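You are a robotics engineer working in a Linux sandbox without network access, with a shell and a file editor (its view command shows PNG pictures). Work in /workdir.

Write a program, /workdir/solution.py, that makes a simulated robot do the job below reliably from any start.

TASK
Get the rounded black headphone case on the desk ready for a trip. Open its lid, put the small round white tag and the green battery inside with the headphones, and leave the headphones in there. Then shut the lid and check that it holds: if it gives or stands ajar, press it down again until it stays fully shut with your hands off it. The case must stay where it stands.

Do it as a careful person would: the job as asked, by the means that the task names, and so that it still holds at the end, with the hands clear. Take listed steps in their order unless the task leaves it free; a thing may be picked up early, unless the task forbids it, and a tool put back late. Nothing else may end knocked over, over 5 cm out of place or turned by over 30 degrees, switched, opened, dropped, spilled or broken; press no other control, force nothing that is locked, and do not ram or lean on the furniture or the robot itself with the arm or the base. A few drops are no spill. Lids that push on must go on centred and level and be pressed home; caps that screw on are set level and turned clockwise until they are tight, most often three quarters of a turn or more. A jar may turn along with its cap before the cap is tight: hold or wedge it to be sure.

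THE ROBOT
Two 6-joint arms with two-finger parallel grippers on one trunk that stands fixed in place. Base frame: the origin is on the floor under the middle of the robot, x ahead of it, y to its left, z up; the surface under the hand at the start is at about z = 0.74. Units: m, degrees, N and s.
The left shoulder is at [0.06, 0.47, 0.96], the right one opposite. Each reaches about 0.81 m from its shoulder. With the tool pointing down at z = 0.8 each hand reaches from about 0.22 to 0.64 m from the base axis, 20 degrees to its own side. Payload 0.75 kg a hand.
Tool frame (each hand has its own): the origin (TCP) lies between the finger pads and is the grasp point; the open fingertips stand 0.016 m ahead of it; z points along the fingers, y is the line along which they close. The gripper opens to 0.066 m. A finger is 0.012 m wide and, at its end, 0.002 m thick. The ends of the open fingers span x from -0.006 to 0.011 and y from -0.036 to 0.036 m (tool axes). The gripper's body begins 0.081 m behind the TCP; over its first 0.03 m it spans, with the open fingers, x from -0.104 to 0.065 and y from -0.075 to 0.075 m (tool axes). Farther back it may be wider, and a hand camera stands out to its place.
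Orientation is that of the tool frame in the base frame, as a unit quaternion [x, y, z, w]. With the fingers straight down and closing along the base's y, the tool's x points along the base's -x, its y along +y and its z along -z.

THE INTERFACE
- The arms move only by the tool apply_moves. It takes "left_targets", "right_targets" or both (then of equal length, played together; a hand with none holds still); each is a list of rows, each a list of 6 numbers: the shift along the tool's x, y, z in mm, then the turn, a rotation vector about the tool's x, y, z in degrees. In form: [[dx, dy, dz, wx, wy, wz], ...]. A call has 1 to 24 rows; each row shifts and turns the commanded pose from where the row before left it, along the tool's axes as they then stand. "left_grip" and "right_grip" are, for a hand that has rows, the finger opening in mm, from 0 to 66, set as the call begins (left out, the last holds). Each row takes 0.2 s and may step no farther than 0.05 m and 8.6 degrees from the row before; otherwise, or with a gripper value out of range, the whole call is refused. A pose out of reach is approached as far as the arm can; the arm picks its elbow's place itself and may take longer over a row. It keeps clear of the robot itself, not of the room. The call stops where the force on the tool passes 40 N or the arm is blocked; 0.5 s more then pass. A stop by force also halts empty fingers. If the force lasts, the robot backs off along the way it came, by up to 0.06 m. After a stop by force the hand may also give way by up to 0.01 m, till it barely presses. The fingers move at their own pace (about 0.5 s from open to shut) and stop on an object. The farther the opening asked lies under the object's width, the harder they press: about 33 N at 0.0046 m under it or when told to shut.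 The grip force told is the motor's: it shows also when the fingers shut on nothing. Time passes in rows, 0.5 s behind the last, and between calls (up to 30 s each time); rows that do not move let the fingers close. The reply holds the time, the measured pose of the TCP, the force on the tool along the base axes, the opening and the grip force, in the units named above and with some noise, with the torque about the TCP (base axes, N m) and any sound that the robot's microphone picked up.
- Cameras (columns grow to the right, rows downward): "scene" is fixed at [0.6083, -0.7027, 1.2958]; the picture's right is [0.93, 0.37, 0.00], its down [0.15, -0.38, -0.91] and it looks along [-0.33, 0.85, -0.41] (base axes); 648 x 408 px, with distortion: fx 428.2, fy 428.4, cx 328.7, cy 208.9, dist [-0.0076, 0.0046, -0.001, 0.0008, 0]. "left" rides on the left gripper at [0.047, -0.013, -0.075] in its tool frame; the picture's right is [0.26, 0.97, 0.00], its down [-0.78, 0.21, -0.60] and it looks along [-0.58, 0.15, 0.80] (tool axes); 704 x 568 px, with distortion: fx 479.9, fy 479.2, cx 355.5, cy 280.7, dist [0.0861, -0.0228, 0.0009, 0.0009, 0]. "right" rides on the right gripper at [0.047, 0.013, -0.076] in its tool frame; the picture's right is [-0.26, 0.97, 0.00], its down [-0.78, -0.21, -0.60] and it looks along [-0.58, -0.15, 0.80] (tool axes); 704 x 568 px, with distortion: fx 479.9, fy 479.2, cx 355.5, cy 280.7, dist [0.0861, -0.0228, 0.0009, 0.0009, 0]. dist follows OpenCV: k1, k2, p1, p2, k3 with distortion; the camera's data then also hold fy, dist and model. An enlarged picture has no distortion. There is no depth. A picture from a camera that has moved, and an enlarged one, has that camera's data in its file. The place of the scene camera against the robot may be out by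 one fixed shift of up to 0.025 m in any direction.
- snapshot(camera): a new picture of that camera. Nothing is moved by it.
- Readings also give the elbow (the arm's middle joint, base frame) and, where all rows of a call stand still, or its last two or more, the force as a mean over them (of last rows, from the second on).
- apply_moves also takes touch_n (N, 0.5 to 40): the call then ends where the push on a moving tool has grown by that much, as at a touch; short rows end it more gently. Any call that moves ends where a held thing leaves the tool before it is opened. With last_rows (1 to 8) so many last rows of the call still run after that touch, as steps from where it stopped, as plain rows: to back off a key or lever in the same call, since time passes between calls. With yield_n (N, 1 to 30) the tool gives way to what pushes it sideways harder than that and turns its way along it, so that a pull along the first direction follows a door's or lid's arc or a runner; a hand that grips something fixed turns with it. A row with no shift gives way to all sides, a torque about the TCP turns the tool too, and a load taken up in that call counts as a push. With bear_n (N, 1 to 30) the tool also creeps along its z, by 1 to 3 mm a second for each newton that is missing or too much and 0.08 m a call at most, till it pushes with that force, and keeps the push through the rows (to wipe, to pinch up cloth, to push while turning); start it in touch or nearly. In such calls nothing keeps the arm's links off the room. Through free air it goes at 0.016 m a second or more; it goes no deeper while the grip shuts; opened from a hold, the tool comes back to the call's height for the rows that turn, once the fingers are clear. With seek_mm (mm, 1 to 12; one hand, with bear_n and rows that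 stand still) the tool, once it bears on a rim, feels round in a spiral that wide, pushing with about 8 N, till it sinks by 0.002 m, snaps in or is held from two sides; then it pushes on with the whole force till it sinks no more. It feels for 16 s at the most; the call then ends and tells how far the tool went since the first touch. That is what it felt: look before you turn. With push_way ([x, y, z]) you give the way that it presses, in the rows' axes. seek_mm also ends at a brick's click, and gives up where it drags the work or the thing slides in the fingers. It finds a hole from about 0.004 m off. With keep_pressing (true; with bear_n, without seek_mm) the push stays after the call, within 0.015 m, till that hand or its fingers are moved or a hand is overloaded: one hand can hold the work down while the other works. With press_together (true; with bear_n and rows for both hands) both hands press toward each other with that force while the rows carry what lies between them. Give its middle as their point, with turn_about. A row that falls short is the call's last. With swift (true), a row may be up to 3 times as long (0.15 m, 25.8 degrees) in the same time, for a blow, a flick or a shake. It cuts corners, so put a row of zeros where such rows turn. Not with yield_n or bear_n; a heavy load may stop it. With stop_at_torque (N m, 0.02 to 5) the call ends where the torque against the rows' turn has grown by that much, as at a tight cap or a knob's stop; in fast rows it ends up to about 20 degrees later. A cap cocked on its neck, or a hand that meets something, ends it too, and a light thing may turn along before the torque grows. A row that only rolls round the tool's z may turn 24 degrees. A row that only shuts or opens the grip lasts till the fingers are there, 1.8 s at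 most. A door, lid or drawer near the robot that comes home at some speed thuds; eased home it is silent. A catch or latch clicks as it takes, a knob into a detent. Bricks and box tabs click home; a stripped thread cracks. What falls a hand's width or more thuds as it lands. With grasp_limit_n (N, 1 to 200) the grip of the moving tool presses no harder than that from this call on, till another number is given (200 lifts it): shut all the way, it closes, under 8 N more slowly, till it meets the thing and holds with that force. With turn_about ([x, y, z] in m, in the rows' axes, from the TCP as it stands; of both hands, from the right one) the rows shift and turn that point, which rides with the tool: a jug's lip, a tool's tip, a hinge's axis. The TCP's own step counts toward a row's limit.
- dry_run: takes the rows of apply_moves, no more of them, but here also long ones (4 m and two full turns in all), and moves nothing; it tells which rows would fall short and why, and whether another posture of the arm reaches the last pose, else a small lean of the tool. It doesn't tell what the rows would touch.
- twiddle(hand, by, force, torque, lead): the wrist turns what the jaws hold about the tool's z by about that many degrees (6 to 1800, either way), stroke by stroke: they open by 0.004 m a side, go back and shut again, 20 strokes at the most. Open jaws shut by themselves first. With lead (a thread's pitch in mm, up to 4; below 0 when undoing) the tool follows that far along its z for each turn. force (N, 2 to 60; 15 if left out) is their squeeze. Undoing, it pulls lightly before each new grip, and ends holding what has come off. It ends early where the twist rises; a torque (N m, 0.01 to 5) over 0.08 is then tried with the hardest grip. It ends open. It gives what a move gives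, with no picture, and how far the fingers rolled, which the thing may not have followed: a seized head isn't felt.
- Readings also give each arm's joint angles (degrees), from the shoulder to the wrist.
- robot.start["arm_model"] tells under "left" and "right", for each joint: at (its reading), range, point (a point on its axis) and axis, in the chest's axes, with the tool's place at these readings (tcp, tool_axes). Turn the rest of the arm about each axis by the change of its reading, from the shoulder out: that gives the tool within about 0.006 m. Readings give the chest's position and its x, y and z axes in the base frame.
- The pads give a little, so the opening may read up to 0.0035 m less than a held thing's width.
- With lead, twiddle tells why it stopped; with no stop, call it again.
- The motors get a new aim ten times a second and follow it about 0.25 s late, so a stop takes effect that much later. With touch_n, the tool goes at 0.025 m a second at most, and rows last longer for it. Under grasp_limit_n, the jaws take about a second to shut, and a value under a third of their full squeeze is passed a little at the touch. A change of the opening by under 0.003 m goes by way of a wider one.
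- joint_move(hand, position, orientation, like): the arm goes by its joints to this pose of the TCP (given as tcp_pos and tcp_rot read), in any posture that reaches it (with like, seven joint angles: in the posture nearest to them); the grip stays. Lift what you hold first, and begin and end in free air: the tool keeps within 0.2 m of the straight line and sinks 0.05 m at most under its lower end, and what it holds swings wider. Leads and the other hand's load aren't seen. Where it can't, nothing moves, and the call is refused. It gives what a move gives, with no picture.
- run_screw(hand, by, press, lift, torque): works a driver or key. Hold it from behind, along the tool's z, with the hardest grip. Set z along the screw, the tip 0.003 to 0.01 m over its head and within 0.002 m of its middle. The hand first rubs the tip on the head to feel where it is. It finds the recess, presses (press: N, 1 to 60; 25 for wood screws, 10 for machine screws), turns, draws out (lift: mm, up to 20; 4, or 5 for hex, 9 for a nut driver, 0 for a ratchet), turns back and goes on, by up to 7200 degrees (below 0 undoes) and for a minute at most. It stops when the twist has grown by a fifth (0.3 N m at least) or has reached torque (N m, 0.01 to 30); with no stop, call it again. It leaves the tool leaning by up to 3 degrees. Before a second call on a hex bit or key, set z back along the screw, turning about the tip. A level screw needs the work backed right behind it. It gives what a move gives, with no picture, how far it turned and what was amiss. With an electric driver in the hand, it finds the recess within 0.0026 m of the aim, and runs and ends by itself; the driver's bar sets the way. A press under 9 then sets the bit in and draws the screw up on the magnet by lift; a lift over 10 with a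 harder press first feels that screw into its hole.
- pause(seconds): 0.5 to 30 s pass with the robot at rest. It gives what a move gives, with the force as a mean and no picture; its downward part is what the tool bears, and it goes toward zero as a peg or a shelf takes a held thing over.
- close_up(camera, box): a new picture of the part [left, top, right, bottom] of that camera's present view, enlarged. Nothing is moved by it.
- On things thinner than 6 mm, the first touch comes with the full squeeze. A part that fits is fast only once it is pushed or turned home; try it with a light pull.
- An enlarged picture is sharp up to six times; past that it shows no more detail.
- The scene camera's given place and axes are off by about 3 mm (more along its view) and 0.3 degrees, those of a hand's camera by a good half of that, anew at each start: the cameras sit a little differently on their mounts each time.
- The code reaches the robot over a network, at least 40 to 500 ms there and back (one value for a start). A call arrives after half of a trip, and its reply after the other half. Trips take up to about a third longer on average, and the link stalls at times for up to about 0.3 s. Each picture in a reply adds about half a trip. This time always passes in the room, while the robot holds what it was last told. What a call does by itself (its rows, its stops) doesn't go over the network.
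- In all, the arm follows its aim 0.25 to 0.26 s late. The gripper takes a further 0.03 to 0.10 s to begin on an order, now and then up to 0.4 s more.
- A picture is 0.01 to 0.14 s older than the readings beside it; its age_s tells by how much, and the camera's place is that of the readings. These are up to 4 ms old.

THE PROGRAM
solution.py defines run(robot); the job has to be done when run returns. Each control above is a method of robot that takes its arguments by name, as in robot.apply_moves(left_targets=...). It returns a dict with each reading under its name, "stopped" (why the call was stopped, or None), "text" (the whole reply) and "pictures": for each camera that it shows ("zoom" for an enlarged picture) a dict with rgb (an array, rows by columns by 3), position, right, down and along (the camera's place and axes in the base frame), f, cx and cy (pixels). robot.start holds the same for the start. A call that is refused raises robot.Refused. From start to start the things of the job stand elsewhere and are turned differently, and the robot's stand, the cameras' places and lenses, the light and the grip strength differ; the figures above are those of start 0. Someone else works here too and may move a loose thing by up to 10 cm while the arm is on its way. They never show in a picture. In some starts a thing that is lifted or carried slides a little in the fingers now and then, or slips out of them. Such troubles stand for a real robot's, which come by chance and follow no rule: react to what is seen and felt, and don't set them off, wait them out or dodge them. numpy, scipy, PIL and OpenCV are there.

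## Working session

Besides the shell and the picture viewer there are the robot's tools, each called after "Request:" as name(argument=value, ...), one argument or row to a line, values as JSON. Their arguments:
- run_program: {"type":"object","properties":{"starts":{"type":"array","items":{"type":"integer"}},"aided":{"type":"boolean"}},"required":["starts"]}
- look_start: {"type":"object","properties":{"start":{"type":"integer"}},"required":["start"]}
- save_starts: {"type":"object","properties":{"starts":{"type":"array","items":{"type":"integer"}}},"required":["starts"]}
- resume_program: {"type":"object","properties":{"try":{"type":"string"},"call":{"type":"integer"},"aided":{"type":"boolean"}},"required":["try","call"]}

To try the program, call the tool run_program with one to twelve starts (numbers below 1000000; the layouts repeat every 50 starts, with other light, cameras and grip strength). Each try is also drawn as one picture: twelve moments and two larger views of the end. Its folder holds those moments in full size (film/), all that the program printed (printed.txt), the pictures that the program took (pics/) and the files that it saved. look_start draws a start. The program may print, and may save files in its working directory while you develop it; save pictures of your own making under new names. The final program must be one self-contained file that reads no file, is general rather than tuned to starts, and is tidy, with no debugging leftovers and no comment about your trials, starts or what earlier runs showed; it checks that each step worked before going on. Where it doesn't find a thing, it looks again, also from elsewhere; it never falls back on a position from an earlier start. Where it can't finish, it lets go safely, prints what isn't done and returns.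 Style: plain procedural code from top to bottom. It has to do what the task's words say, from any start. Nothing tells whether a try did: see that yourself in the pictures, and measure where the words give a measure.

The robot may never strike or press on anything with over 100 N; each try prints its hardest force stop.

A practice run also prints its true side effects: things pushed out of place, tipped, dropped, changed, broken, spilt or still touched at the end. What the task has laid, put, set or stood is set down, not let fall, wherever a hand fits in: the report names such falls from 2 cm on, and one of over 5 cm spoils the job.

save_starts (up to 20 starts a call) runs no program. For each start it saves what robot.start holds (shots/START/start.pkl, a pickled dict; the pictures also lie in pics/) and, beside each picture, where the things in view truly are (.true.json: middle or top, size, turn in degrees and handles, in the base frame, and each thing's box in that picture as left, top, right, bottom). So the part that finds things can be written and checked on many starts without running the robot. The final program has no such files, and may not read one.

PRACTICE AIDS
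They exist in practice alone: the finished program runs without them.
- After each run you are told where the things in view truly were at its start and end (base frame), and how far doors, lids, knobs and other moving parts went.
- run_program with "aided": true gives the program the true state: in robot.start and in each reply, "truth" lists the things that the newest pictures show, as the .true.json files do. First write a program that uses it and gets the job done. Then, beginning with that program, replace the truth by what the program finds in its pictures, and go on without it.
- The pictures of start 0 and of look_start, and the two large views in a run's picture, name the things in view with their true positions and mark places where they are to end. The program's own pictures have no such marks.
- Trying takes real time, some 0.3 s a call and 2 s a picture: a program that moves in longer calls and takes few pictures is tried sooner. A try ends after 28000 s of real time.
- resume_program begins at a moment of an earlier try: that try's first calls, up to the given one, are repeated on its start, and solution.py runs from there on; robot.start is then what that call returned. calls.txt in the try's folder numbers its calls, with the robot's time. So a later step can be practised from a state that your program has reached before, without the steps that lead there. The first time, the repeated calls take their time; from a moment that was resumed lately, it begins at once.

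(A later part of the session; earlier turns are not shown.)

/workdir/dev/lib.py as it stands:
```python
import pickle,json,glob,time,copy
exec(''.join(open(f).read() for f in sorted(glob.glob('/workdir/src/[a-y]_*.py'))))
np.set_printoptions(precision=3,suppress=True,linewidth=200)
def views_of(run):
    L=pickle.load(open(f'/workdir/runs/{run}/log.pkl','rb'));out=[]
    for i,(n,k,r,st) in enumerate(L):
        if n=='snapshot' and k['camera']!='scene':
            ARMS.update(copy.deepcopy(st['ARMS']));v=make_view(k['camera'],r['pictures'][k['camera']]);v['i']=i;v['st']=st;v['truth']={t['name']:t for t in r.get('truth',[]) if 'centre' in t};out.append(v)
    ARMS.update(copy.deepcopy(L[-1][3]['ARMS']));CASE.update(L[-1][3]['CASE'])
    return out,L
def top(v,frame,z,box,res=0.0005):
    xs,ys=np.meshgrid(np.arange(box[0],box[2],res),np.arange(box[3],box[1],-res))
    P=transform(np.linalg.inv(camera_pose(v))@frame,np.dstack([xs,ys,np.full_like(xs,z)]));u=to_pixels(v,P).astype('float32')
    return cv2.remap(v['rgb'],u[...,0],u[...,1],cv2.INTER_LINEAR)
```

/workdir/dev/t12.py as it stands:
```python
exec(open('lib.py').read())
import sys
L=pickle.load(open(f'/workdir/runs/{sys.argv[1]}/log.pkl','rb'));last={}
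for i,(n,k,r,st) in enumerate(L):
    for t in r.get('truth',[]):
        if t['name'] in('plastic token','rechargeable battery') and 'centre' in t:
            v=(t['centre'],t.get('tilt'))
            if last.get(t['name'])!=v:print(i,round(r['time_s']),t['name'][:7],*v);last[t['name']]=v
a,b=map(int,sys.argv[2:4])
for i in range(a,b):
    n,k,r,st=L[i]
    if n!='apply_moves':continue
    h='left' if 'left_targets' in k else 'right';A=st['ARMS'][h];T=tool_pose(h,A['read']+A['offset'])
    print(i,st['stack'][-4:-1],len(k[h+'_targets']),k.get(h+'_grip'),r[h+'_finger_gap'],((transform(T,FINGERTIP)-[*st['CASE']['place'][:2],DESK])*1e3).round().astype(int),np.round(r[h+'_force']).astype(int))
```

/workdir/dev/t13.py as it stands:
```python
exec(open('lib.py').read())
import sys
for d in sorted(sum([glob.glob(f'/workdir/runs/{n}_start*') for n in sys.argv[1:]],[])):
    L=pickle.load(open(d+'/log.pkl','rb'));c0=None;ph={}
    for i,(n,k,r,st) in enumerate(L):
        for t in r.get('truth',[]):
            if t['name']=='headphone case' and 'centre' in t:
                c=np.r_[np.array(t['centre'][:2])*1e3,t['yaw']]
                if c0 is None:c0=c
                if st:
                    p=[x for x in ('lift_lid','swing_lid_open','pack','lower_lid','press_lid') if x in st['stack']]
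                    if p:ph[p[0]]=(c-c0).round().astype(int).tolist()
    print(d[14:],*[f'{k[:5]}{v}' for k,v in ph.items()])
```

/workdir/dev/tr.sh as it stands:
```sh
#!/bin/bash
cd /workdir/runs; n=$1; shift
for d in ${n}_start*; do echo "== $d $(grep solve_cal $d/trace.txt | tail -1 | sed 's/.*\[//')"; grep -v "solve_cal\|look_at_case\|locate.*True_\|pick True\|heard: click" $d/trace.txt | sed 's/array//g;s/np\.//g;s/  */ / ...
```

Request:
run_program(
  starts=[5,10,11,12,13,15,16,18],
  aided=true,
)

```text
start 5: the program ran to its end; ended at 460 s after 248 calls; force stops 0; side effects: none; picture: runs/022_start5/film.png
truly, at the start (base frame, m): headphone case lid middle [0.511, -0.031, 0.816], turned to -0.0 degrees (shut 0.0, open 115.0); plastic token middle [0.35, 0.175, 0.742], turned -125.0 degrees; rechargeable battery middle [0.31, 0.024, 0.747], turned 86.0 degrees; laptop lid middle [0.44, 0.405, 0.805], turned to 24.4 degrees (shut 0.0, open 130.0); laptop enter key middle [0.475, 0.287, 0.751], slid to -0.0 (shut 0.0, open 0.001); curved monitor middle [0.715, 0.029, 1.043], turned to 0.0 degrees (shut -3.0, open 14.0)
truly, at the end (base frame, m): headphone case lid middle [0.512, -0.03, 0.816], turned to -0.0 degrees (shut 0.0, open 115.0); laptop lid middle [0.44, 0.405, 0.805], turned to 24.4 degrees (shut 0.0, open 130.0); laptop trackpad middle [0.362, 0.4, 0.751], slid to -0.0 (shut 0.0, open 0.001); drum volume knob middle [0.331, -0.536, 0.804], turned to 180.0 degrees (shut 0.0, open 270.0); left mouse button middle [0.429, -0.452, 0.768], slid to -0.0 (shut 0.0, open 0.001); drum power switch middle [0.321, -0.569, 0.797], slid to 0.0 (shut 0.0, open 0.016); computer mouse middle [0.402, -0.466, 0.76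], turned -89.0 degrees; laptop middle [0.428, 0.404, 0.746], turned 8.0 degrees; mouse wheel middle [0.434, -0.466, 0.763], turned to -0.0 degrees (shut 0.0, open 360.0); laptop enter key middle [0.475, 0.287, 0.751], slid to -0.0 (shut 0.0, open 0.001); right mouse button middle [0.43, -0.482, 0.767], slid to -0.0 (shut 0.0, open 0.001); drum voice button middle [0.311, -0.613, 0.791], slid to -0.0 (shut 0.0, open 0.002); drum mute button middle [0.339, -0.615, 0.791], slid to -0.0 (shut 0.0, open 0.002); drum delay knob middle [0.5, -0.541, 0.804], turned to 90.0 degrees (shut 0.0, open 270.0); kick pan knob middle [0.376, -0.623, 0.796], turned to 135.0 degrees (shut 0.0, open 270.0); mouse pad middle [0.47, -0.504, 0.741], turned -93.0 degrees
truly, parts that move: headphone case lid turns from 0 (shut) to 115 (open) degrees: -0 at the start, -0 to 115 on the way, -0 at the end; laptop lid turns from 0 (shut) to 130 (open) degrees: 24.4 at the start, 24.4 to 24.4 on the way, 24.4 at the end; laptop enter key slides from 0 (shut) to 1 (open) mm: -0 at the start, -0 to -0 on the way, -0 at the end; curved monitor turns from -3 (shut) to 14 (open) degrees: 0 at the start, 0 to 0 on the way, 0 at the end; laptop trackpad slides from 0 (shut) to 1 (open) mm: -0 at the start, -0 to -0 on the way, -0 at the end; left mouse button slides from 0 (shut) to 1 (open) mm: -0 at the start, -0 to -0 on the way, -0 at the end; monitor input button slides from 0 (shut) to 2 (open) mm: -0 at the start, -0 to -0 on the way, -0 at the end; laptop power key slides from 0 (shut) to 1 (open) mm: -0 at the start, -0 to -0 on the way, -0 at the end
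The tag and the battery are packed and the lid is shut.

start 10: the program ran to its end; ended at 342 s after 185 calls; force stops 0; side effects: none; picture: runs/022_start10/film.png
truly, at the start (base frame, m): headphone case lid middle [0.511, -0.03, 0.816], turned to -0.0 degrees (shut 0.0, open 115.0); plastic token middle [0.317, 0.073, 0.742], turned 5.0 degrees; rechargeable battery middle [0.277, -0.055, 0.747], turned 49.0 degrees; headphone case middle [0.51, -0.03, 0.763], turned 0.0 degrees
truly, at the end (base frame, m): headphone case lid middle [0.518, -0.029, 0.816], turned to -0.0 degrees (shut 0.0, open 115.0); laptop lid middle [0.44, 0.405, 0.805], turned to 24.4 degrees (shut 0.0, open 130.0); laptop trackpad middle [0.362, 0.4, 0.751], slid to -0.0 (shut 0.0, open 0.001); drum volume knob middle [0.332, -0.536, 0.804], turned to 180.0 degrees (shut 0.0, open 270.0); left mouse button middle [0.429, -0.452, 0.768], slid to -0.0 (shut 0.0, open 0.001); computer mouse middle [0.402, -0.466, 0.76], turned -89.0 degrees; laptop middle [0.428, 0.404, 0.746], turned 8.0 degrees; drum power switch middle [0.321, -0.569, 0.797], slid to 0.0 (shut 0.0, open 0.016); mouse wheel middle [0.434, -0.465, 0.763], turned to -0.0 degrees (shut 0.0, open 360.0); right mouse button middle [0.43, -0.482, 0.767], slid to -0.0 (shut 0.0, open 0.001); laptop enter key middle [0.475, 0.287, 0.751], slid to -0.0 (shut 0.0, open 0.001); kick tune knob middle [0.379, -0.572, 0.8], turned to 135.0 degrees (shut 0.0, open 270.0); kick decay knob middle [0.378, -0.598, 0.798], turned to 150.0 degrees (shut 0.0, open 270.0); drum voice button middle [0.311, -0.613, 0.791], slid to -0.0 (shut 0.0, open 0.002); drum mute button middle [0.339, -0.614, 0.791],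 slid to -0.0 (shut 0.0, open 0.002); rim tune knob middle [0.464, -0.577, 0.8], turned to 135.0 degrees (shut 0.0, open 270.0)
truly, parts that move: headphone case lid turns from 0 (shut) to 115 (open) degrees: -0 at the start, -0 to 115 on the way, -0 at the end; laptop lid turns from 0 (shut) to 130 (open) degrees: 24.4 at the start, 24.4 to 24.4 on the way, 24.4 at the end; laptop trackpad slides from 0 (shut) to 1 (open) mm: -0 at the start, -0 to -0 on the way, -0 at the end; laptop enter key slides from 0 (shut) to 1 (open) mm: -0 at the start, -0 to -0 on the way, -0 at the end; curved monitor turns from -3 (shut) to 14 (open) degrees: 0 at the start, 0 to 0 on the way, 0 at the end; left mouse button slides from 0 (shut) to 1 (open) mm: -0 at the start, -0 to -0 on the way, -0 at the end; laptop power key slides from 0 (shut) to 1 (open) mm: -0 at the start, -0 to -0 on the way, -0 at the end; laptop space bar slides from 0 (shut) to 1 (open) mm: -0 at the start, -0 to -0 on the way, -0 at the end
The tag and the battery are packed and the lid is shut.

start 11: the program ran to its end; ended at 381 s after 201 calls; force stops 0; side effects: none; picture: runs/022_start11/film.png
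truly, at the start (base frame, m): headphone case lid middle [0.511, 0.02, 0.816], turned to -0.0 degrees (shut 0.0, open 115.0); plastic token middle [0.378, 0.019, 0.742], turned 20.0 degrees; rechargeable battery middle [0.309, -0.158, 0.747], turned -150.0 degrees; left mouse button middle [0.429, -0.402, 0.768], slid to -0.0 (shut 0.0, open 0.001); computer mouse middle [0.402, -0.416, 0.76], turned -89.0 degrees; mouse wheel middle [0.434, -0.415, 0.763], turned to -0.0 degrees (shut 0.0, open 360.0); drum volume knob middle [0.332, -0.486, 0.804], turned to 180.0 degrees (shut 0.0, open 270.0); headphone case middle [0.51, 0.02, 0.763], turned 0.0 degrees; drum swing knob middle [0.387, -0.483, 0.804], turned to 90.0 degrees (shut 0.0, open 270.0); right mouse button middle [0.43, -0.432, 0.767], slid to -0.0 (shut 0.0, open 0.001)
truly, at the end (base frame, m): headphone case lid middle [0.518, 0.021, 0.816], turned to -0.0 degrees (shut 0.0, open 115.0); drum volume knob middle [0.332, -0.486, 0.804], turned to 180.0 degrees (shut 0.0, open 270.0); drum power switch middle [0.321, -0.519, 0.797], slid to 0.0 (shut 0.0, open 0.016); laptop lid middle [0.44, 0.455, 0.805], turned to 24.4 degrees (shut 0.0, open 130.0); left mouse button middle [0.429, -0.402, 0.768], slid to -0.0 (shut 0.0, open 0.001); computer mouse middle [0.402, -0.416, 0.76], turned -89.0 degrees; laptop trackpad middle [0.362, 0.45, 0.751], slid to -0.0 (shut 0.0, open 0.001); mouse wheel middle [0.434, -0.415, 0.763], turned to -0.0 degrees (shut 0.0, open 360.0); right mouse button middle [0.43, -0.432, 0.767], slid to -0.0 (shut 0.0, open 0.001); drum reverb knob middle [0.463, -0.488, 0.804], turned to 90.0 degrees (shut 0.0, open 270.0); kick decay knob middle [0.378, -0.548, 0.798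], turned to 150.0 degrees (shut 0.0, open 270.0); drum voice button middle [0.311, -0.563, 0.791], slid to -0.0 (shut 0.0, open 0.002); drum mute button middle [0.339, -0.564, 0.791], slid to -0.0 (shut 0.0, open 0.002); laptop enter key middle [0.475, 0.337, 0.751], slid to -0.0 (shut 0.0, open 0.001); laptop middle [0.428, 0.454, 0.746], turned 8.0 degrees; kick pan knob middle [0.376, -0.573, 0.796], turned to 135.0 degrees (shut 0.0, open 270.0)
truly, parts that move: headphone case lid turns from 0 (shut) to 115 (open) degrees: -0 at the start, -0 to 115 on the way, -0 at the end; left mouse button slides from 0 (shut) to 1 (open) mm: -0 at the start, -0 to -0 on the way, -0 at the end; mouse wheel turns from 0 (shut) to 360 (open) degrees: -0 at the start, -0 to -0 on the way, -0 at the end; drum volume knob turns from 0 (shut) to 270 (open) degrees: 180 at the start, 180 to 180 on the way, 180 at the end; drum swing knob turns from 0 (shut) to 270 (open) degrees: 90 at the start, 90 to 90 on the way, 90 at the end; right mouse button slides from 0 (shut) to 1 (open) mm: -0 at the start, -0 to -0 on the way, -0 at the end; laptop lid turns from 0 (shut) to 130 (open) degrees: 24.4 at the start, 24.4 to 24.4 on the way, 24.4 at the end; laptop trackpad slides from 0 (shut) to 1 (open) mm: -0 at the start, -0 to -0 on the way, -0 at the end
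The tag and the battery are packed and the lid is shut.

start 12: the program ran to its end; ended at 351 s after 189 calls; force stops 0; side effects: cell was dropped, not set down; rechargeable battery was let fall 8 cm into its place; picture: runs/022_start12/film.png
truly, at the start (base frame, m): headphone case lid middle [0.561, -0.031, 0.816], turned to -0.0 degrees (shut 0.0, open 115.0); plastic token middle [0.321, 0.033, 0.742], turned -131.0 degrees; rechargeable battery middle [0.402, -0.115, 0.747], turned -120.0 degrees
truly, at the end (base frame, m): headphone case lid middle [0.574, -0.032, 0.816], turned to -0.0 degrees (shut 0.0, open 115.0); laptop lid middle [0.49, 0.405, 0.805], turned to 24.4 degrees (shut 0.0, open 130.0); laptop trackpad middle [0.412, 0.4, 0.751], slid to -0.0 (shut 0.0, open 0.001); drum power switch middle [0.371, -0.569, 0.797], slid to 0.0 (shut 0.0, open 0.016); left mouse button middle [0.479, -0.452, 0.768], slid to -0.0 (shut 0.0, open 0.001); computer mouse middle [0.452, -0.466, 0.76], turned -89.0 degrees; laptop middle [0.478, 0.404, 0.746], turned 8.0 degrees; drum accent knob middle [0.475, -0.536, 0.804], turned to 90.0 degrees (shut 0.0, open 270.0); mouse wheel middle [0.484, -0.466, 0.763], turned to -0.0 degrees (shut 0.0, open 360.0); right mouse button middle [0.48, -0.482, 0.767], slid to -0.0 (shut 0.0, open 0.001); laptop enter key middle [0.525, 0.287, 0.751], slid to -0.0 (shut 0.0, open 0.001); drum voice button middle [0.361, -0.613, 0.791], slid to -0.0 (shut 0.0, open 0.002); drum reverb knob middle [0.513, -0.538, 0.804], turned to 90.0 degrees (shut 0.0, open 270.0); drum mute button middle [0.389, -0.615, 0.791], slid to -0.0 (shut 0.0, open 0.002); drum load button middle [0.359,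 -0.641, 0.788], slid to -0.0 (shut 0.0, open 0.002); drum fill button middle [0.387, -0.642, 0.788], slid to -0.0 (shut 0.0, open 0.002)
truly, parts that move: headphone case lid turns from 0 (shut) to 115 (open) degrees: -0 at the start, -0 to 115 on the way, -0 at the end; laptop trackpad slides from 0 (shut) to 1 (open) mm: -0 at the start, -0 to -0 on the way, -0 at the end; laptop lid turns from 0 (shut) to 130 (open) degrees: 24.4 at the start, 24.4 to 24.4 on the way, 24.4 at the end; laptop enter key slides from 0 (shut) to 1 (open) mm: -0 at the start, -0 to -0 on the way, -0 at the end; curved monitor turns from -3 (shut) to 14 (open) degrees: 0 at the start, 0 to 0 on the way, 0 at the end; laptop power key slides from 0 (shut) to 1 (open) mm: -0 at the start, -0 to -0 on the way, -0 at the end; laptop space bar slides from 0 (shut) to 1 (open) mm: -0 at the start, -0 to -0 on the way, -0 at the end; left mouse button slides from 0 (shut) to 1 (open) mm: -0 at the start, -0 to -0 on the way, -0 at the end
The tag and the battery are packed and the lid is shut.

start 13: the program ran to its end; ended at 359 s after 185 calls; force stops 0; side effects: none; picture: runs/022_start13/film.png
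truly, at the start (base frame, m): headphone case lid middle [0.511, -0.081, 0.816], turned to -0.0 degrees (shut 0.0, open 115.0); plastic token middle [0.314, -0.092, 0.742], turned 124.0 degrees; rechargeable battery middle [0.387, -0.111, 0.747], turned -46.0 degrees; left mouse button middle [0.429, -0.502, 0.768], slid to -0.0 (shut 0.0, open 0.001); headphone case middle [0.51, -0.08, 0.763], turned 0.0 degrees; laptop enter key middle [0.475, 0.237, 0.751], slid to -0.0 (shut 0.0, open 0.001); laptop lid middle [0.44, 0.355, 0.805], turned to 24.4 degrees (shut 0.0, open 130.0); curved monitor middle [0.715, -0.021, 1.043], turned to 0.0 degrees (shut -3.0, open 14.0); computer mouse middle [0.402, -0.516, 0.76], turned -89.0 degrees; mouse wheel middle [0.434, -0.516, 0.763], turned to -0.0 degrees (shut 0.0, open 360.0)
truly, at the end (base frame, m): headphone case lid middle [0.513, -0.078, 0.816], turned to -0.0 degrees (shut 0.0, open 115.0); laptop lid middle [0.44, 0.355, 0.805], turned to 24.4 degrees (shut 0.0, open 130.0); laptop trackpad middle [0.362, 0.35, 0.751], slid to -0.0 (shut 0.0, open 0.001); laptop middle [0.428, 0.354, 0.746], turned 8.0 degrees; drum volume knob middle [0.331, -0.586, 0.804], turned to 180.0 degrees (shut 0.0, open 270.0); laptop enter key middle [0.475, 0.237, 0.751], slid to -0.0 (shut 0.0, open 0.001); left mouse button middle [0.429, -0.502, 0.768], slid to -0.0 (shut 0.0, open 0.001); computer mouse middle [0.402, -0.516, 0.76], turned -89.0 degrees; drum swing knob middle [0.387, -0.583, 0.804], turned to 90.0 degrees (shut 0.0, open 270.0); drum power switch middle [0.321, -0.619, 0.797], slid to 0.0 (shut 0.0, open 0.016); kick tune knob middle [0.379, -0.622, 0.8], turned to 135.0 degrees (shut 0.0, open 270.0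); drum reverb knob middle [0.463, -0.588, 0.804], turned to 90.0 degrees (shut 0.0, open 270.0); kick decay knob middle [0.377, -0.648, 0.798], turned to 150.0 degrees (shut 0.0, open 270.0); snare decay knob middle [0.406, -0.649, 0.798], turned to 150.0 degrees (shut 0.0, open 270.0); mouse pad middle [0.47, -0.554, 0.741], turned -93.0 degrees
truly, parts that move: headphone case lid turns from 0 (shut) to 115 (open) degrees: -0 at the start, -0 to 115 on the way, -0 at the end; left mouse button slides from 0 (shut) to 1 (open) mm: -0 at the start, -0 to -0 on the way, -0 at the end; laptop enter key slides from 0 (shut) to 1 (open) mm: -0 at the start, -0 to -0 on the way, -0 at the end; laptop lid turns from 0 (shut) to 130 (open) degrees: 24.4 at the start, 24.4 to 24.4 on the way, 24.4 at the end; curved monitor turns from -3 (shut) to 14 (open) degrees: 0 at the start, 0 to 0 on the way, 0 at the end; mouse wheel turns from 0 (shut) to 360 (open) degrees: -0 at the start, -0 to -0 on the way, -0 at the end; laptop trackpad slides from 0 (shut) to 1 (open) mm: -0 at the start, -0 to -0 on the way, -0 at the end; monitor input button slides from 0 (shut) to 2 (open) mm: -0 at the start, -0 to -0 on the way, -0 at the end
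The tag and the battery are packed and the lid is shut.

start 15: the program ran to its end; ended at 419 s after 213 calls; force stops 0; side effects: none; picture: runs/022_start15/film.png
truly, at the start (base frame, m): headphone case lid middle [0.511, 0.02, 0.816], turned to -0.0 degrees (shut 0.0, open 115.0); plastic token middle [0.418, 0.165, 0.742], turned 167.0 degrees; rechargeable battery middle [0.303, 0.037, 0.747], turned -30.0 degrees; headphone case middle [0.51, 0.02, 0.763], turned 0.0 degrees
truly, at the end (base frame, m): headphone case lid middle [0.516, 0.018, 0.816], turned to -0.0 degrees (shut 0.0, open 115.0); drum volume knob middle [0.332, -0.486, 0.804], turned to 180.0 degrees (shut 0.0, open 270.0); drum power switch middle [0.321, -0.519, 0.797], slid to 0.0 (shut 0.0, open 0.016); laptop lid middle [0.44, 0.455, 0.805], turned to 24.4 degrees (shut 0.0, open 130.0); left mouse button middle [0.429, -0.402, 0.768], slid to -0.0 (shut 0.0, open 0.001); drum accent knob middle [0.425, -0.486, 0.804], turned to 90.0 degrees (shut 0.0, open 270.0); computer mouse middle [0.402, -0.416, 0.76], turned -89.0 degrees; laptop trackpad middle [0.362, 0.45, 0.751], slid to -0.0 (shut 0.0, open 0.001); kick tune knob middle [0.379, -0.522, 0.8], turned to 135.0 degrees (shut 0.0, open 270.0); mouse wheel middle [0.434, -0.415, 0.763], turned to -0.0 degrees (shut 0.0, open 360.0); right mouse button middle [0.43, -0.432, 0.767], slid to -0.0 (shut 0.0, open 0.001); kick decay knob middle [0.378, -0.548, 0.798], turned to 150.0 degrees (shut 0.0, open 270.0); drum reverb knob middle [0.463, -0.488, 0.804], turned to 90.0 degrees (shut 0.0, open 270.0); drum voice button middle [0.311, -0.563, 0.791], slid to -0.0 (shut 0.0, open 0.002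); drum mute button middle [0.339, -0.564, 0.791], slid to -0.0 (shut 0.0, open 0.002); laptop enter key middle [0.475, 0.337, 0.751], slid to -0.0 (shut 0.0, open 0.001)
truly, parts that move: headphone case lid turns from 0 (shut) to 115 (open) degrees: -0 at the start, -0 to 115 on the way, -0 at the end; laptop lid turns from 0 (shut) to 130 (open) degrees: 24.4 at the start, 24.4 to 24.4 on the way, 24.4 at the end; laptop trackpad slides from 0 (shut) to 1 (open) mm: -0 at the start, -0 to -0 on the way, -0 at the end; laptop enter key slides from 0 (shut) to 1 (open) mm: -0 at the start, -0 to -0 on the way, -0 at the end; laptop space bar slides from 0 (shut) to 1 (open) mm: -0 at the start, -0 to -0 on the way, -0 at the end; curved monitor turns from -3 (shut) to 14 (open) degrees: 0 at the start, 0 to 0 on the way, 0 at the end; left mouse button slides from 0 (shut) to 1 (open) mm: -0 at the start, -0 to -0 on the way, -0 at the end; mouse wheel turns from 0 (shut) to 360 (open) degrees: -0 at the start, -0 to -0 on the way, -0 at the end
The tag and the battery are packed and the lid is shut.

start 16: the program ran to its end; ended at 400 s after 193 calls; force stops 0; side effects: none; picture: runs/022_start16/film.png
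truly, at the start (base frame, m): headphone case lid middle [0.511, -0.031, 0.816], turned to -0.0 degrees (shut 0.0, open 115.0); plastic token middle [0.38, -0.008, 0.742], turned -4.0 degrees; rechargeable battery middle [0.311, -0.125, 0.747], turned -11.0 degrees; laptop enter key middle [0.475, 0.287, 0.751], slid to -0.0 (shut 0.0, open 0.001)
truly, at the end (base frame, m): headphone case lid middle [0.515, -0.031, 0.816], turned to -0.0 degrees (shut 0.0, open 115.0); laptop lid middle [0.44, 0.405, 0.805], turned to 24.4 degrees (shut 0.0, open 130.0); laptop trackpad middle [0.362, 0.4, 0.751], slid to -0.0 (shut 0.0, open 0.001); drum volume knob middle [0.331, -0.536, 0.804], turned to 180.0 degrees (shut 0.0, open 270.0); laptop middle [0.428, 0.404, 0.746], turned 8.0 degrees; left mouse button middle [0.429, -0.452, 0.768], slid to -0.0 (shut 0.0, open 0.001); computer mouse middle [0.402, -0.466, 0.76], turned -89.0 degrees; drum power switch middle [0.321, -0.569, 0.797], slid to 0.0 (shut 0.0, open 0.016); laptop enter key middle [0.475, 0.287, 0.751], slid to -0.0 (shut 0.0, open 0.001); mouse wheel middle [0.434, -0.466, 0.763], turned to -0.0 degrees (shut 0.0, open 360.0); right mouse button middle [0.43, -0.482, 0.767], slid to -0.0 (shut 0.0, open 0.001); kick tune knob middle [0.379, -0.572, 0.8], turned to 135.0 degrees (shut 0.0, open 270.0); kick decay knob middle [0.377, -0.598, 0.798], turned to 150.0 degrees (shut 0.0, open 270.0); drum voice button middle [0.311, -0.613, 0.791], slid to -0.0 (shut 0.0, open 0.002); drum mute button middle [0.339, -0.615, 0.791], slid to -0.0 (shut 0.0, open 0.002); kick pan knob middle [0.376, -0.623, 0.796], turned to 135.0 degrees (shut 0.0, open 270.0)
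truly, parts that move: headphone case lid turns from 0 (shut) to 115 (open) degrees: -0 at the start, -0 to 115 on the way, -0 at the end; laptop enter key slides from 0 (shut) to 1 (open) mm: -0 at the start, -0 to -0 on the way, -0 at the end; laptop lid turns from 0 (shut) to 130 (open) degrees: 24.4 at the start, 24.4 to 24.4 on the way, 24.4 at the end; laptop trackpad slides from 0 (shut) to 1 (open) mm: -0 at the start, -0 to -0 on the way, -0 at the end; curved monitor turns from -3 (shut) to 14 (open) degrees: 0 at the start, 0 to 0 on the way, 0 at the end; left mouse button slides from 0 (shut) to 1 (open) mm: -0 at the start, -0 to -0 on the way, -0 at the end; laptop power key slides from 0 (shut) to 1 (open) mm: -0 at the start, -0 to -0 on the way, -0 at the end; laptop space bar slides from 0 (shut) to 1 (open) mm: -0 at the start, -0 to -0 on the way, -0 at the end
The tag and the battery are packed and the lid is shut.

start 18: the program ran to its end; ended at 422 s after 211 calls; force stops 0; side effects: none; picture: runs/022_start18/film.png
truly, at the start (base frame, m): headphone case lid middle [0.511, 0.02, 0.816], turned to -0.0 degrees (shut 0.0, open 115.0); plastic token middle [0.441, 0.225, 0.742], turned 123.0 degrees; rechargeable battery middle [0.389, -0.127, 0.747], turned -89.0 degrees; headphone case middle [0.51, 0.02, 0.763], turned 0.0 degrees
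truly, at the end (base frame, m): headphone case lid middle [0.516, 0.018, 0.816], turned to -0.0 degrees (shut 0.0, open 115.0); drum volume knob middle [0.332, -0.486, 0.804], turned to 180.0 degrees (shut 0.0, open 270.0); drum swing knob middle [0.387, -0.483, 0.804], turned to 90.0 degrees (shut 0.0, open 270.0); drum power switch middle [0.321, -0.519, 0.797], slid to 0.0 (shut 0.0, open 0.016); laptop lid middle [0.44, 0.455, 0.805], turned to 24.4 degrees (shut 0.0, open 130.0); laptop trackpad middle [0.362, 0.45, 0.751], slid to -0.0 (shut 0.0, open 0.001); left mouse button middle [0.429, -0.402, 0.768], slid to -0.0 (shut 0.0, open 0.001); drum accent knob middle [0.425, -0.486, 0.804], turned to 90.0 degrees (shut 0.0, open 270.0); computer mouse middle [0.402, -0.416, 0.76], turned -89.0 degrees; kick tune knob middle [0.379, -0.522, 0.8], turned to 135.0 degrees (shut 0.0, open 270.0); mouse wheel middle [0.434, -0.415, 0.763], turned to -0.0 degrees (shut 0.0, open 360.0); right mouse button middle [0.43, -0.432, 0.767], slid to -0.0 (shut 0.0, open 0.001); snare tune knob middle [0.408, -0.524, 0.8], turned to 135.0 degrees (shut 0.0, open 270.0); drum voice button middle [0.311, -0.563, 0.791], slid to -0.0 (shut 0.0, open 0.002); kick decay knob middle [0.378, -0.548, 0.798], turned to 150.0 degrees (shut 0.0, open 270.0); drum reverb knob middle [0.463, -0.488, 0.804], turned to 90.0 degrees (shut 0.0, open 270.0)
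truly, parts that move: headphone case lid turns from 0 (shut) to 115 (open) degrees: -0 at the start, -0 to 115 on the way, -0 at the end; laptop lid turns from 0 (shut) to 130 (open) degrees: 24.4 at the start, 24.4 to 24.4 on the way, 24.4 at the end; laptop trackpad slides from 0 (shut) to 1 (open) mm: -0 at the start, -0 to -0 on the way, -0 at the end; laptop enter key slides from 0 (shut) to 1 (open) mm: -0 at the start, -0 to -0 on the way, -0 at the end; laptop space bar slides from 0 (shut) to 1 (open) mm: -0 at the start, -0 to -0 on the way, -0 at the end; curved monitor turns from -3 (shut) to 14 (open) degrees: 0 at the start, 0 to 0 on the way, 0 at the end; left mouse button slides from 0 (shut) to 1 (open) mm: -0 at the start, -0 to -0 on the way, -0 at the end; mouse wheel turns from 0 (shut) to 360 (open) degrees: -0 at the start, -0 to -0 on the way, -0 at the end
The tag and the battery are packed and the lid is shut.
```

```bash
cd /workdir; dev/tr.sh 022; cd dev; python3 t12.py 022_start12 125 145 | awk '{printf "%s; ", $0}' | sed 's/plastic/T/g;s/recharg/B/g;s/0\.//g;s/,//g' | cut -c1-4000; python3 t13.py 022
```

```text
== 022_start10 508.8 -30.6  -0.4]
#32 P tag [-192 104] right 24>33 to [11 41];#32 P bat [-231 -25] right 24>24 to [ 5 28];#68 P tag [-197 104] right 24>33 to [12 41];f [-1.7 0.6];f [ 0.1 -0.3];g251 z1.3;g347 z6.7;#105 carry [ 8, 34], True_;#105 P bat [-236 -25] right 24>24 to [ 6 28];f [-2.2 -0.6];f [-0.5 -0.2];g128 z0.6;#122 take_across closing x -0.04 q6 50;g217 z9.8;g36 z8.4;#140 carry [-10, 23], True_;
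== 022_start11 509.4  14.9  -0.5]
#32 P tag [-132 1] left 12>12 to [ 2 23];#32 P bat [-203 -178] right 12>31 to [ 2 29];#67 P tag [-136 0] left 12>12 to [ 2 23];f [1.1 0.3];f None;#79 pick False 0.0445;#85 locate tag [-139, 59], False_;#85 carry [-139, 59], False_;#85 P tag [-139 59] left 12>12 to [ 2 23];f [1. 1.1];f [ 1. -1.];g255 z1.9;g345 z6.1;#118 carry [-4, 27], True_;#118 P bat [-206 -175] right 12>30 to [ 2 29];f [-3. 4.3];f [0.2 0.6];g128 z0.5;#140 take_across closing x -0.08 q6 40;g22 z11.0;g361 z8.5;#157 carry [ 1, 25], True_;
== 022_start12 555.6 -25.6   0.4]
#32 P tag [-241 61] right 24>33 to [ 1 29];#32 P bat [-161 -86] right 12>32 to [ 3 28];#70 P tag [-251 64] right 12>31 to [ 2 27];f [ 1.7 -1. ];f [0.7 0.8];g257 z-0.2;g355 z5.1;#99 carry [-1, 24], True_;#99 P bat [-171 -81] right 12>31 to [ 3 29];f None;#105 pick False 0.0319;#110 locate bat [-113, -106], False_;#110 carry [-113, -106], False_;#110 P bat [-113 -106] right 26>35 to [ 5 29];f [ 1.8 -0.9];f [-0.3 -0.7];g126 z1.5;#135 take_across closing x -0.19 q6 30; [call 137 <genexpr> g travel stopped in row 4 right hand: the held thing left the tool;#137 travel FAILED;#144 carry [-9, 48], True_;
== 022_start13 508.1 -72.    0.4]
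#32 P tag [-196 -15] right 12>22 to [11 39];#32 P bat [-125 -35] right 12>12 to [ 3 27];#64 P tag [-195 -14] right 12>22 to [11 39];f [-1.1 -0.2];f None;#75 pick False 0.0452;#80 locate tag [-135, 65], False_;#80 carry [-135, 65], False_;#80 P tag [-135 65] right 24>24 to [ 0 29];f [0.1 0.2];f [-2. -0.8];g252 z1.9;g341 z9.1;#109 carry [-2, 23], True_;#109 P bat [-125 -34] right 12>12 to [ 2 27];f [0.9 1.3];f [-0.6 -1.5];g124 z1.5;#127 take_across closing x -0.07 q6 40;g207 z10.1;g357 z12.7;#140 carry [-2, 23], True_;
== 022_start15 511.8  19.2  -0.2]
#32 P tag None;#32 P tag [-92 145] left 12>12 to [-184 -61];f [ 0.1 -0.3];f [0.1 0.4];g253 z-0.4;g342 z-1.5;#63 locate tag [-187, -57], False;#63 carry [-187, -57], False;#63 P tag [-187 -57] left 12>12 to [ 2 23];#63 P bat [-209 15] left 12>12 to [ 2 23];#104 P tag [-190 -56] left 12>12 to [ 2 23];f [1.6 0.5];f [-0.9 -0.5];g254 z-1.4;g343 z4.1;#130 carry [-3, 25], True_;#130 P bat [-211 17] left 12>12 to [ 3 23];f [-1.3 -3.8];f [ 0.7 -0.1];g126 z-1.3;#151 take_across closing x 0.07 q6 40;g22 z9.4;g357 z14.4;#168 carry [-5, 24], True_;
== 022_start16 511.1 -28.4   0.1]
#32 P tag [-129 21] right 24>33 to [11 41];#32 P bat [-201 -109] right 12>21 to [ 1 29];#70 P tag [-131 23] right 12>30 to [11 39];f [-0.4 1. ];f [ 0.4 -0.5];g25 z1.9;g343 z7.1;#106 carry [ 6, 35], True_;#106 P bat [-203 -107] right 12>22 to [ 4 27];f None;#113 pick False 0.032;#118 locate bat [-201, -98], False_;#118 carry [-201, -98], False_;#118 P bat [-201 -98] right 12>22 to [ 4 27];f [-0.1 3.1];f [ 0.1 -0.3];g126 z1.8;#135 take_across closing x 0.00 q6 50;g217 z11.8;g357 z9.1;#148 carry [-7, 21], True_;
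== 022_start18 515.   21.9   0.7]
#32 P tag None;#32 P tag [-72 206] left 12>12 to [-183 -21];f [ 3.1 -2. ];f [-0.8 -0.1];g257 z1.1;g36 z0.6;#58 locate tag [-183, -20], False;#58 carry [-183, -20], False;#58 P tag [-183 -20] left 12>12 to [ 1 23];#58 P bat [-124 -151] right 12>32 to [ 3 29];#95 P tag [-186 -15] left 12>12 to [ 2 23];f [ 0.3 -2.6];f [ 0.6 -0.6];g253 z0.7;g347 z4.6;#124 carry [-7, 29], True_;#124 P bat [-121 -148] right 24>33 to [ 2 31];f [-3.3 5.2];f [ 0.3 -0.9];g125 z-1.5;#150 take_across closing x -0.19 q6 30;g207 z8.7;g357 z6.3;#166 carry [-8, 21], True_;
== 022_start5 513.1 -20.1   1. ]
#32 P tag None;#32 P tag [-164 202] left 12>12 to [-183 22];f [3. 0.5];f [-0.3 -0. ];g252 z0.7;g345 z-0.2;#60 locate tag [-186, 23], False;#60 carry [-186, 23], False;#60 P tag [-186 23] right 12>30 to [10 40];#60 P bat None;#60 P bat [-195 53] right 12>12 to [-183 -57];f [ 2.4 -0. ];f [1.6 0.2];g129 z0.5;#85 take_across closing x -0.10 q6 50;g219 z1.8;g359 z3.5;#99 locate bat [-184, -60], False;#99 carry [-184, -60], False;#99 P bat [-184 -60] right 12>32 to [ 3 28];#133 P tag [-186 23] right 12>30 to [10 39];f [0.3 0.6];f [-0.6 -0.4];g254 z1.5;g344 z5.7;#165 carry [ 6, 36], True_;#165 P bat [-185 -60] right 12>22 to [ 3 28];f [2.2 3.5];f [0.9 0.4];g125 z1.0;#184 take_across closing x -0.15 q6 40;g206 z12.2;g357 z8.5;#202 carry [-8, 18], True_;
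0 0 T [321 033 742] 0; 0 0 B [402 -115 747] 0; 86 161 T [322 032 743] 0; 87 164 T [35 028 792] 1; 88 164 T [35 028 793] 1; 89 165 T [35 029 794] 1; 90 168 T [57 -008 823] 18; 91 170 T [571 -009 767] 18; 92 171 T [571 -008 749] 14; 93 173 T [572 -008 746] 0; 100 190 B [447 -134 747] 4; 101 191 B [458 -139 747] 6; 131 224 B [46 -136 747] 17; 132 226 B [458 -141 801] 23; 133 227 B [458 -141 802] 23; 134 229 B [457 -144 802] 34; 135 233 B [569 -005 836] 13; 136 234 B [57 -005 837] 12; 137 236 B [568 016 751] 8; 154 274 B [568 016 751] 9; 155 276 B [568 016 751] 10; 157 281 B [568 017 751] 11; 159 286 T [572 -009 746] 0; 159 286 B [568 016 751] 11; 167 307 T [573 -008 746] 0; 167 307 B [569 017 751] 11; 174 322 T [573 -008 747] 1; 174 322 B [569 017 751] 12; 175 322 T [574 -008 749] 2; 175 322 B [569 016 752] 13; 176 323 B [569 016 752] 14; 178 329 T [575 -006 746] 0; 178 329 B [57 019 751] 11; 125 ['g' 'pick' 'settle'] 2 None 0322 [-114 -106   15] [11 12 -7]; 126 ['g' 'pick' 'settle'] 2 None 0322 [-114 -108   15] [11 13 -8]; 127 ['g' 'follow_thing' 'take_view'] 1 None 0322 [-114 -107   16] [11 13 -8]; 129 ['pick' 'glide' 'drive'] 4 None 0318 [-114 -108   15] [-12 -12   8]; 130 ['g' 'pick' 'ease_off'] 1 None 0322 [-104 -106    6] [-7 -7  4]; 131 ['pick' 'g' 'grip'] 3 0 0126 [-104 -106    5] [-5 -4  4]; 132 ['pick' 'glide' 'drive'] 7 None 0127 [-104 -105    5] [  0  -1 -10]; 133 ['g' 'pick' 'holds'] 2 None 0127 [-105 -111   62] [  0   0 -10]; 134 ['g' 'travel' 'drive'] 6 None 0127 [-105 -111   62] [ 3  4 -8]; 135 ['g' 'travel' 'drive'] 15 None 0124 [-105 -112   63] [-20 -17   3]; 136 ['set_down' '<genexpr>' 'holds'] 2 None 0124 [ 5 30 99] [-19 -15   3]; 137 ['g' 'travel' 'drive'] 4 None 0002 [  7  29 100] [-4 -2 -1]; 138 ['set_down' '<genexpr>' 'holds'] 2 None 0002 [ 6 31 99]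 [-2 -2 -2]; 139 ['set_down' '<genexpr>' 'holds'] 2 None 0002 [ 6 31 99] [-2 -2 -1]; 140 ['carry' 'let_go' 'holds'] 2 None 0002 [ 6 31 99] [-2 -1 -1]; 141 ['let_go' 'g' 'grip'] 3 66 0661 [ 6 31 99] [13 11  2]; 142 ['g' 'travel' 'drive'] 8 None 0661 [ 6 30 97] [ 8  7 -4]; 143 ['locate' 'view_from' 'take_view'] 1 None 0661 [-122  -26  249] [ 3  2 -6]; 
022_start10 lift_[2, -2, 0] swing[3, -1, -1] pack[3, -1, -1] lower[3, -2, -2] press[4, -1, -2]
022_start11 lift_[0, -1, 0] swing[3, 0, -1] pack[3, 0, -1] lower[3, -1, -1] press[4, 0, -1]
022_start12 lift_[4, -3, -1] swing[9, -3, -2] pack[9, -3, -2] lower[9, -4, -3] press[10, -3, -2]
022_start13 lift_[-1, -1, 0] swing[-1, 0, 0] pack[-1, 0, 0] lower[-1, -1, -1] press[1, 1, -1]
022_start15 lift_[1, -4, 0] swing[3, -2, -2] pack[3, -2, -2] lower[2, -5, -3] press[3, -4, -3]
022_start16 lift_[1, -3, 0] swing[2, -2, -1] pack[1, -2, -1] lower[1, -4, -2] press[2, -3, -2]
022_start18 lift_[-1, -4, 0] swing[2, -5, -1] pack[2, -4, -1] lower[2, -5, -1] press[3, -4, -1]
022_start5 lift_[-1, -2, 0] swing[0, -1, -1] pack[-3, -1, -1] lower[-3, -2, -2] press[-2, -1, -1]
```

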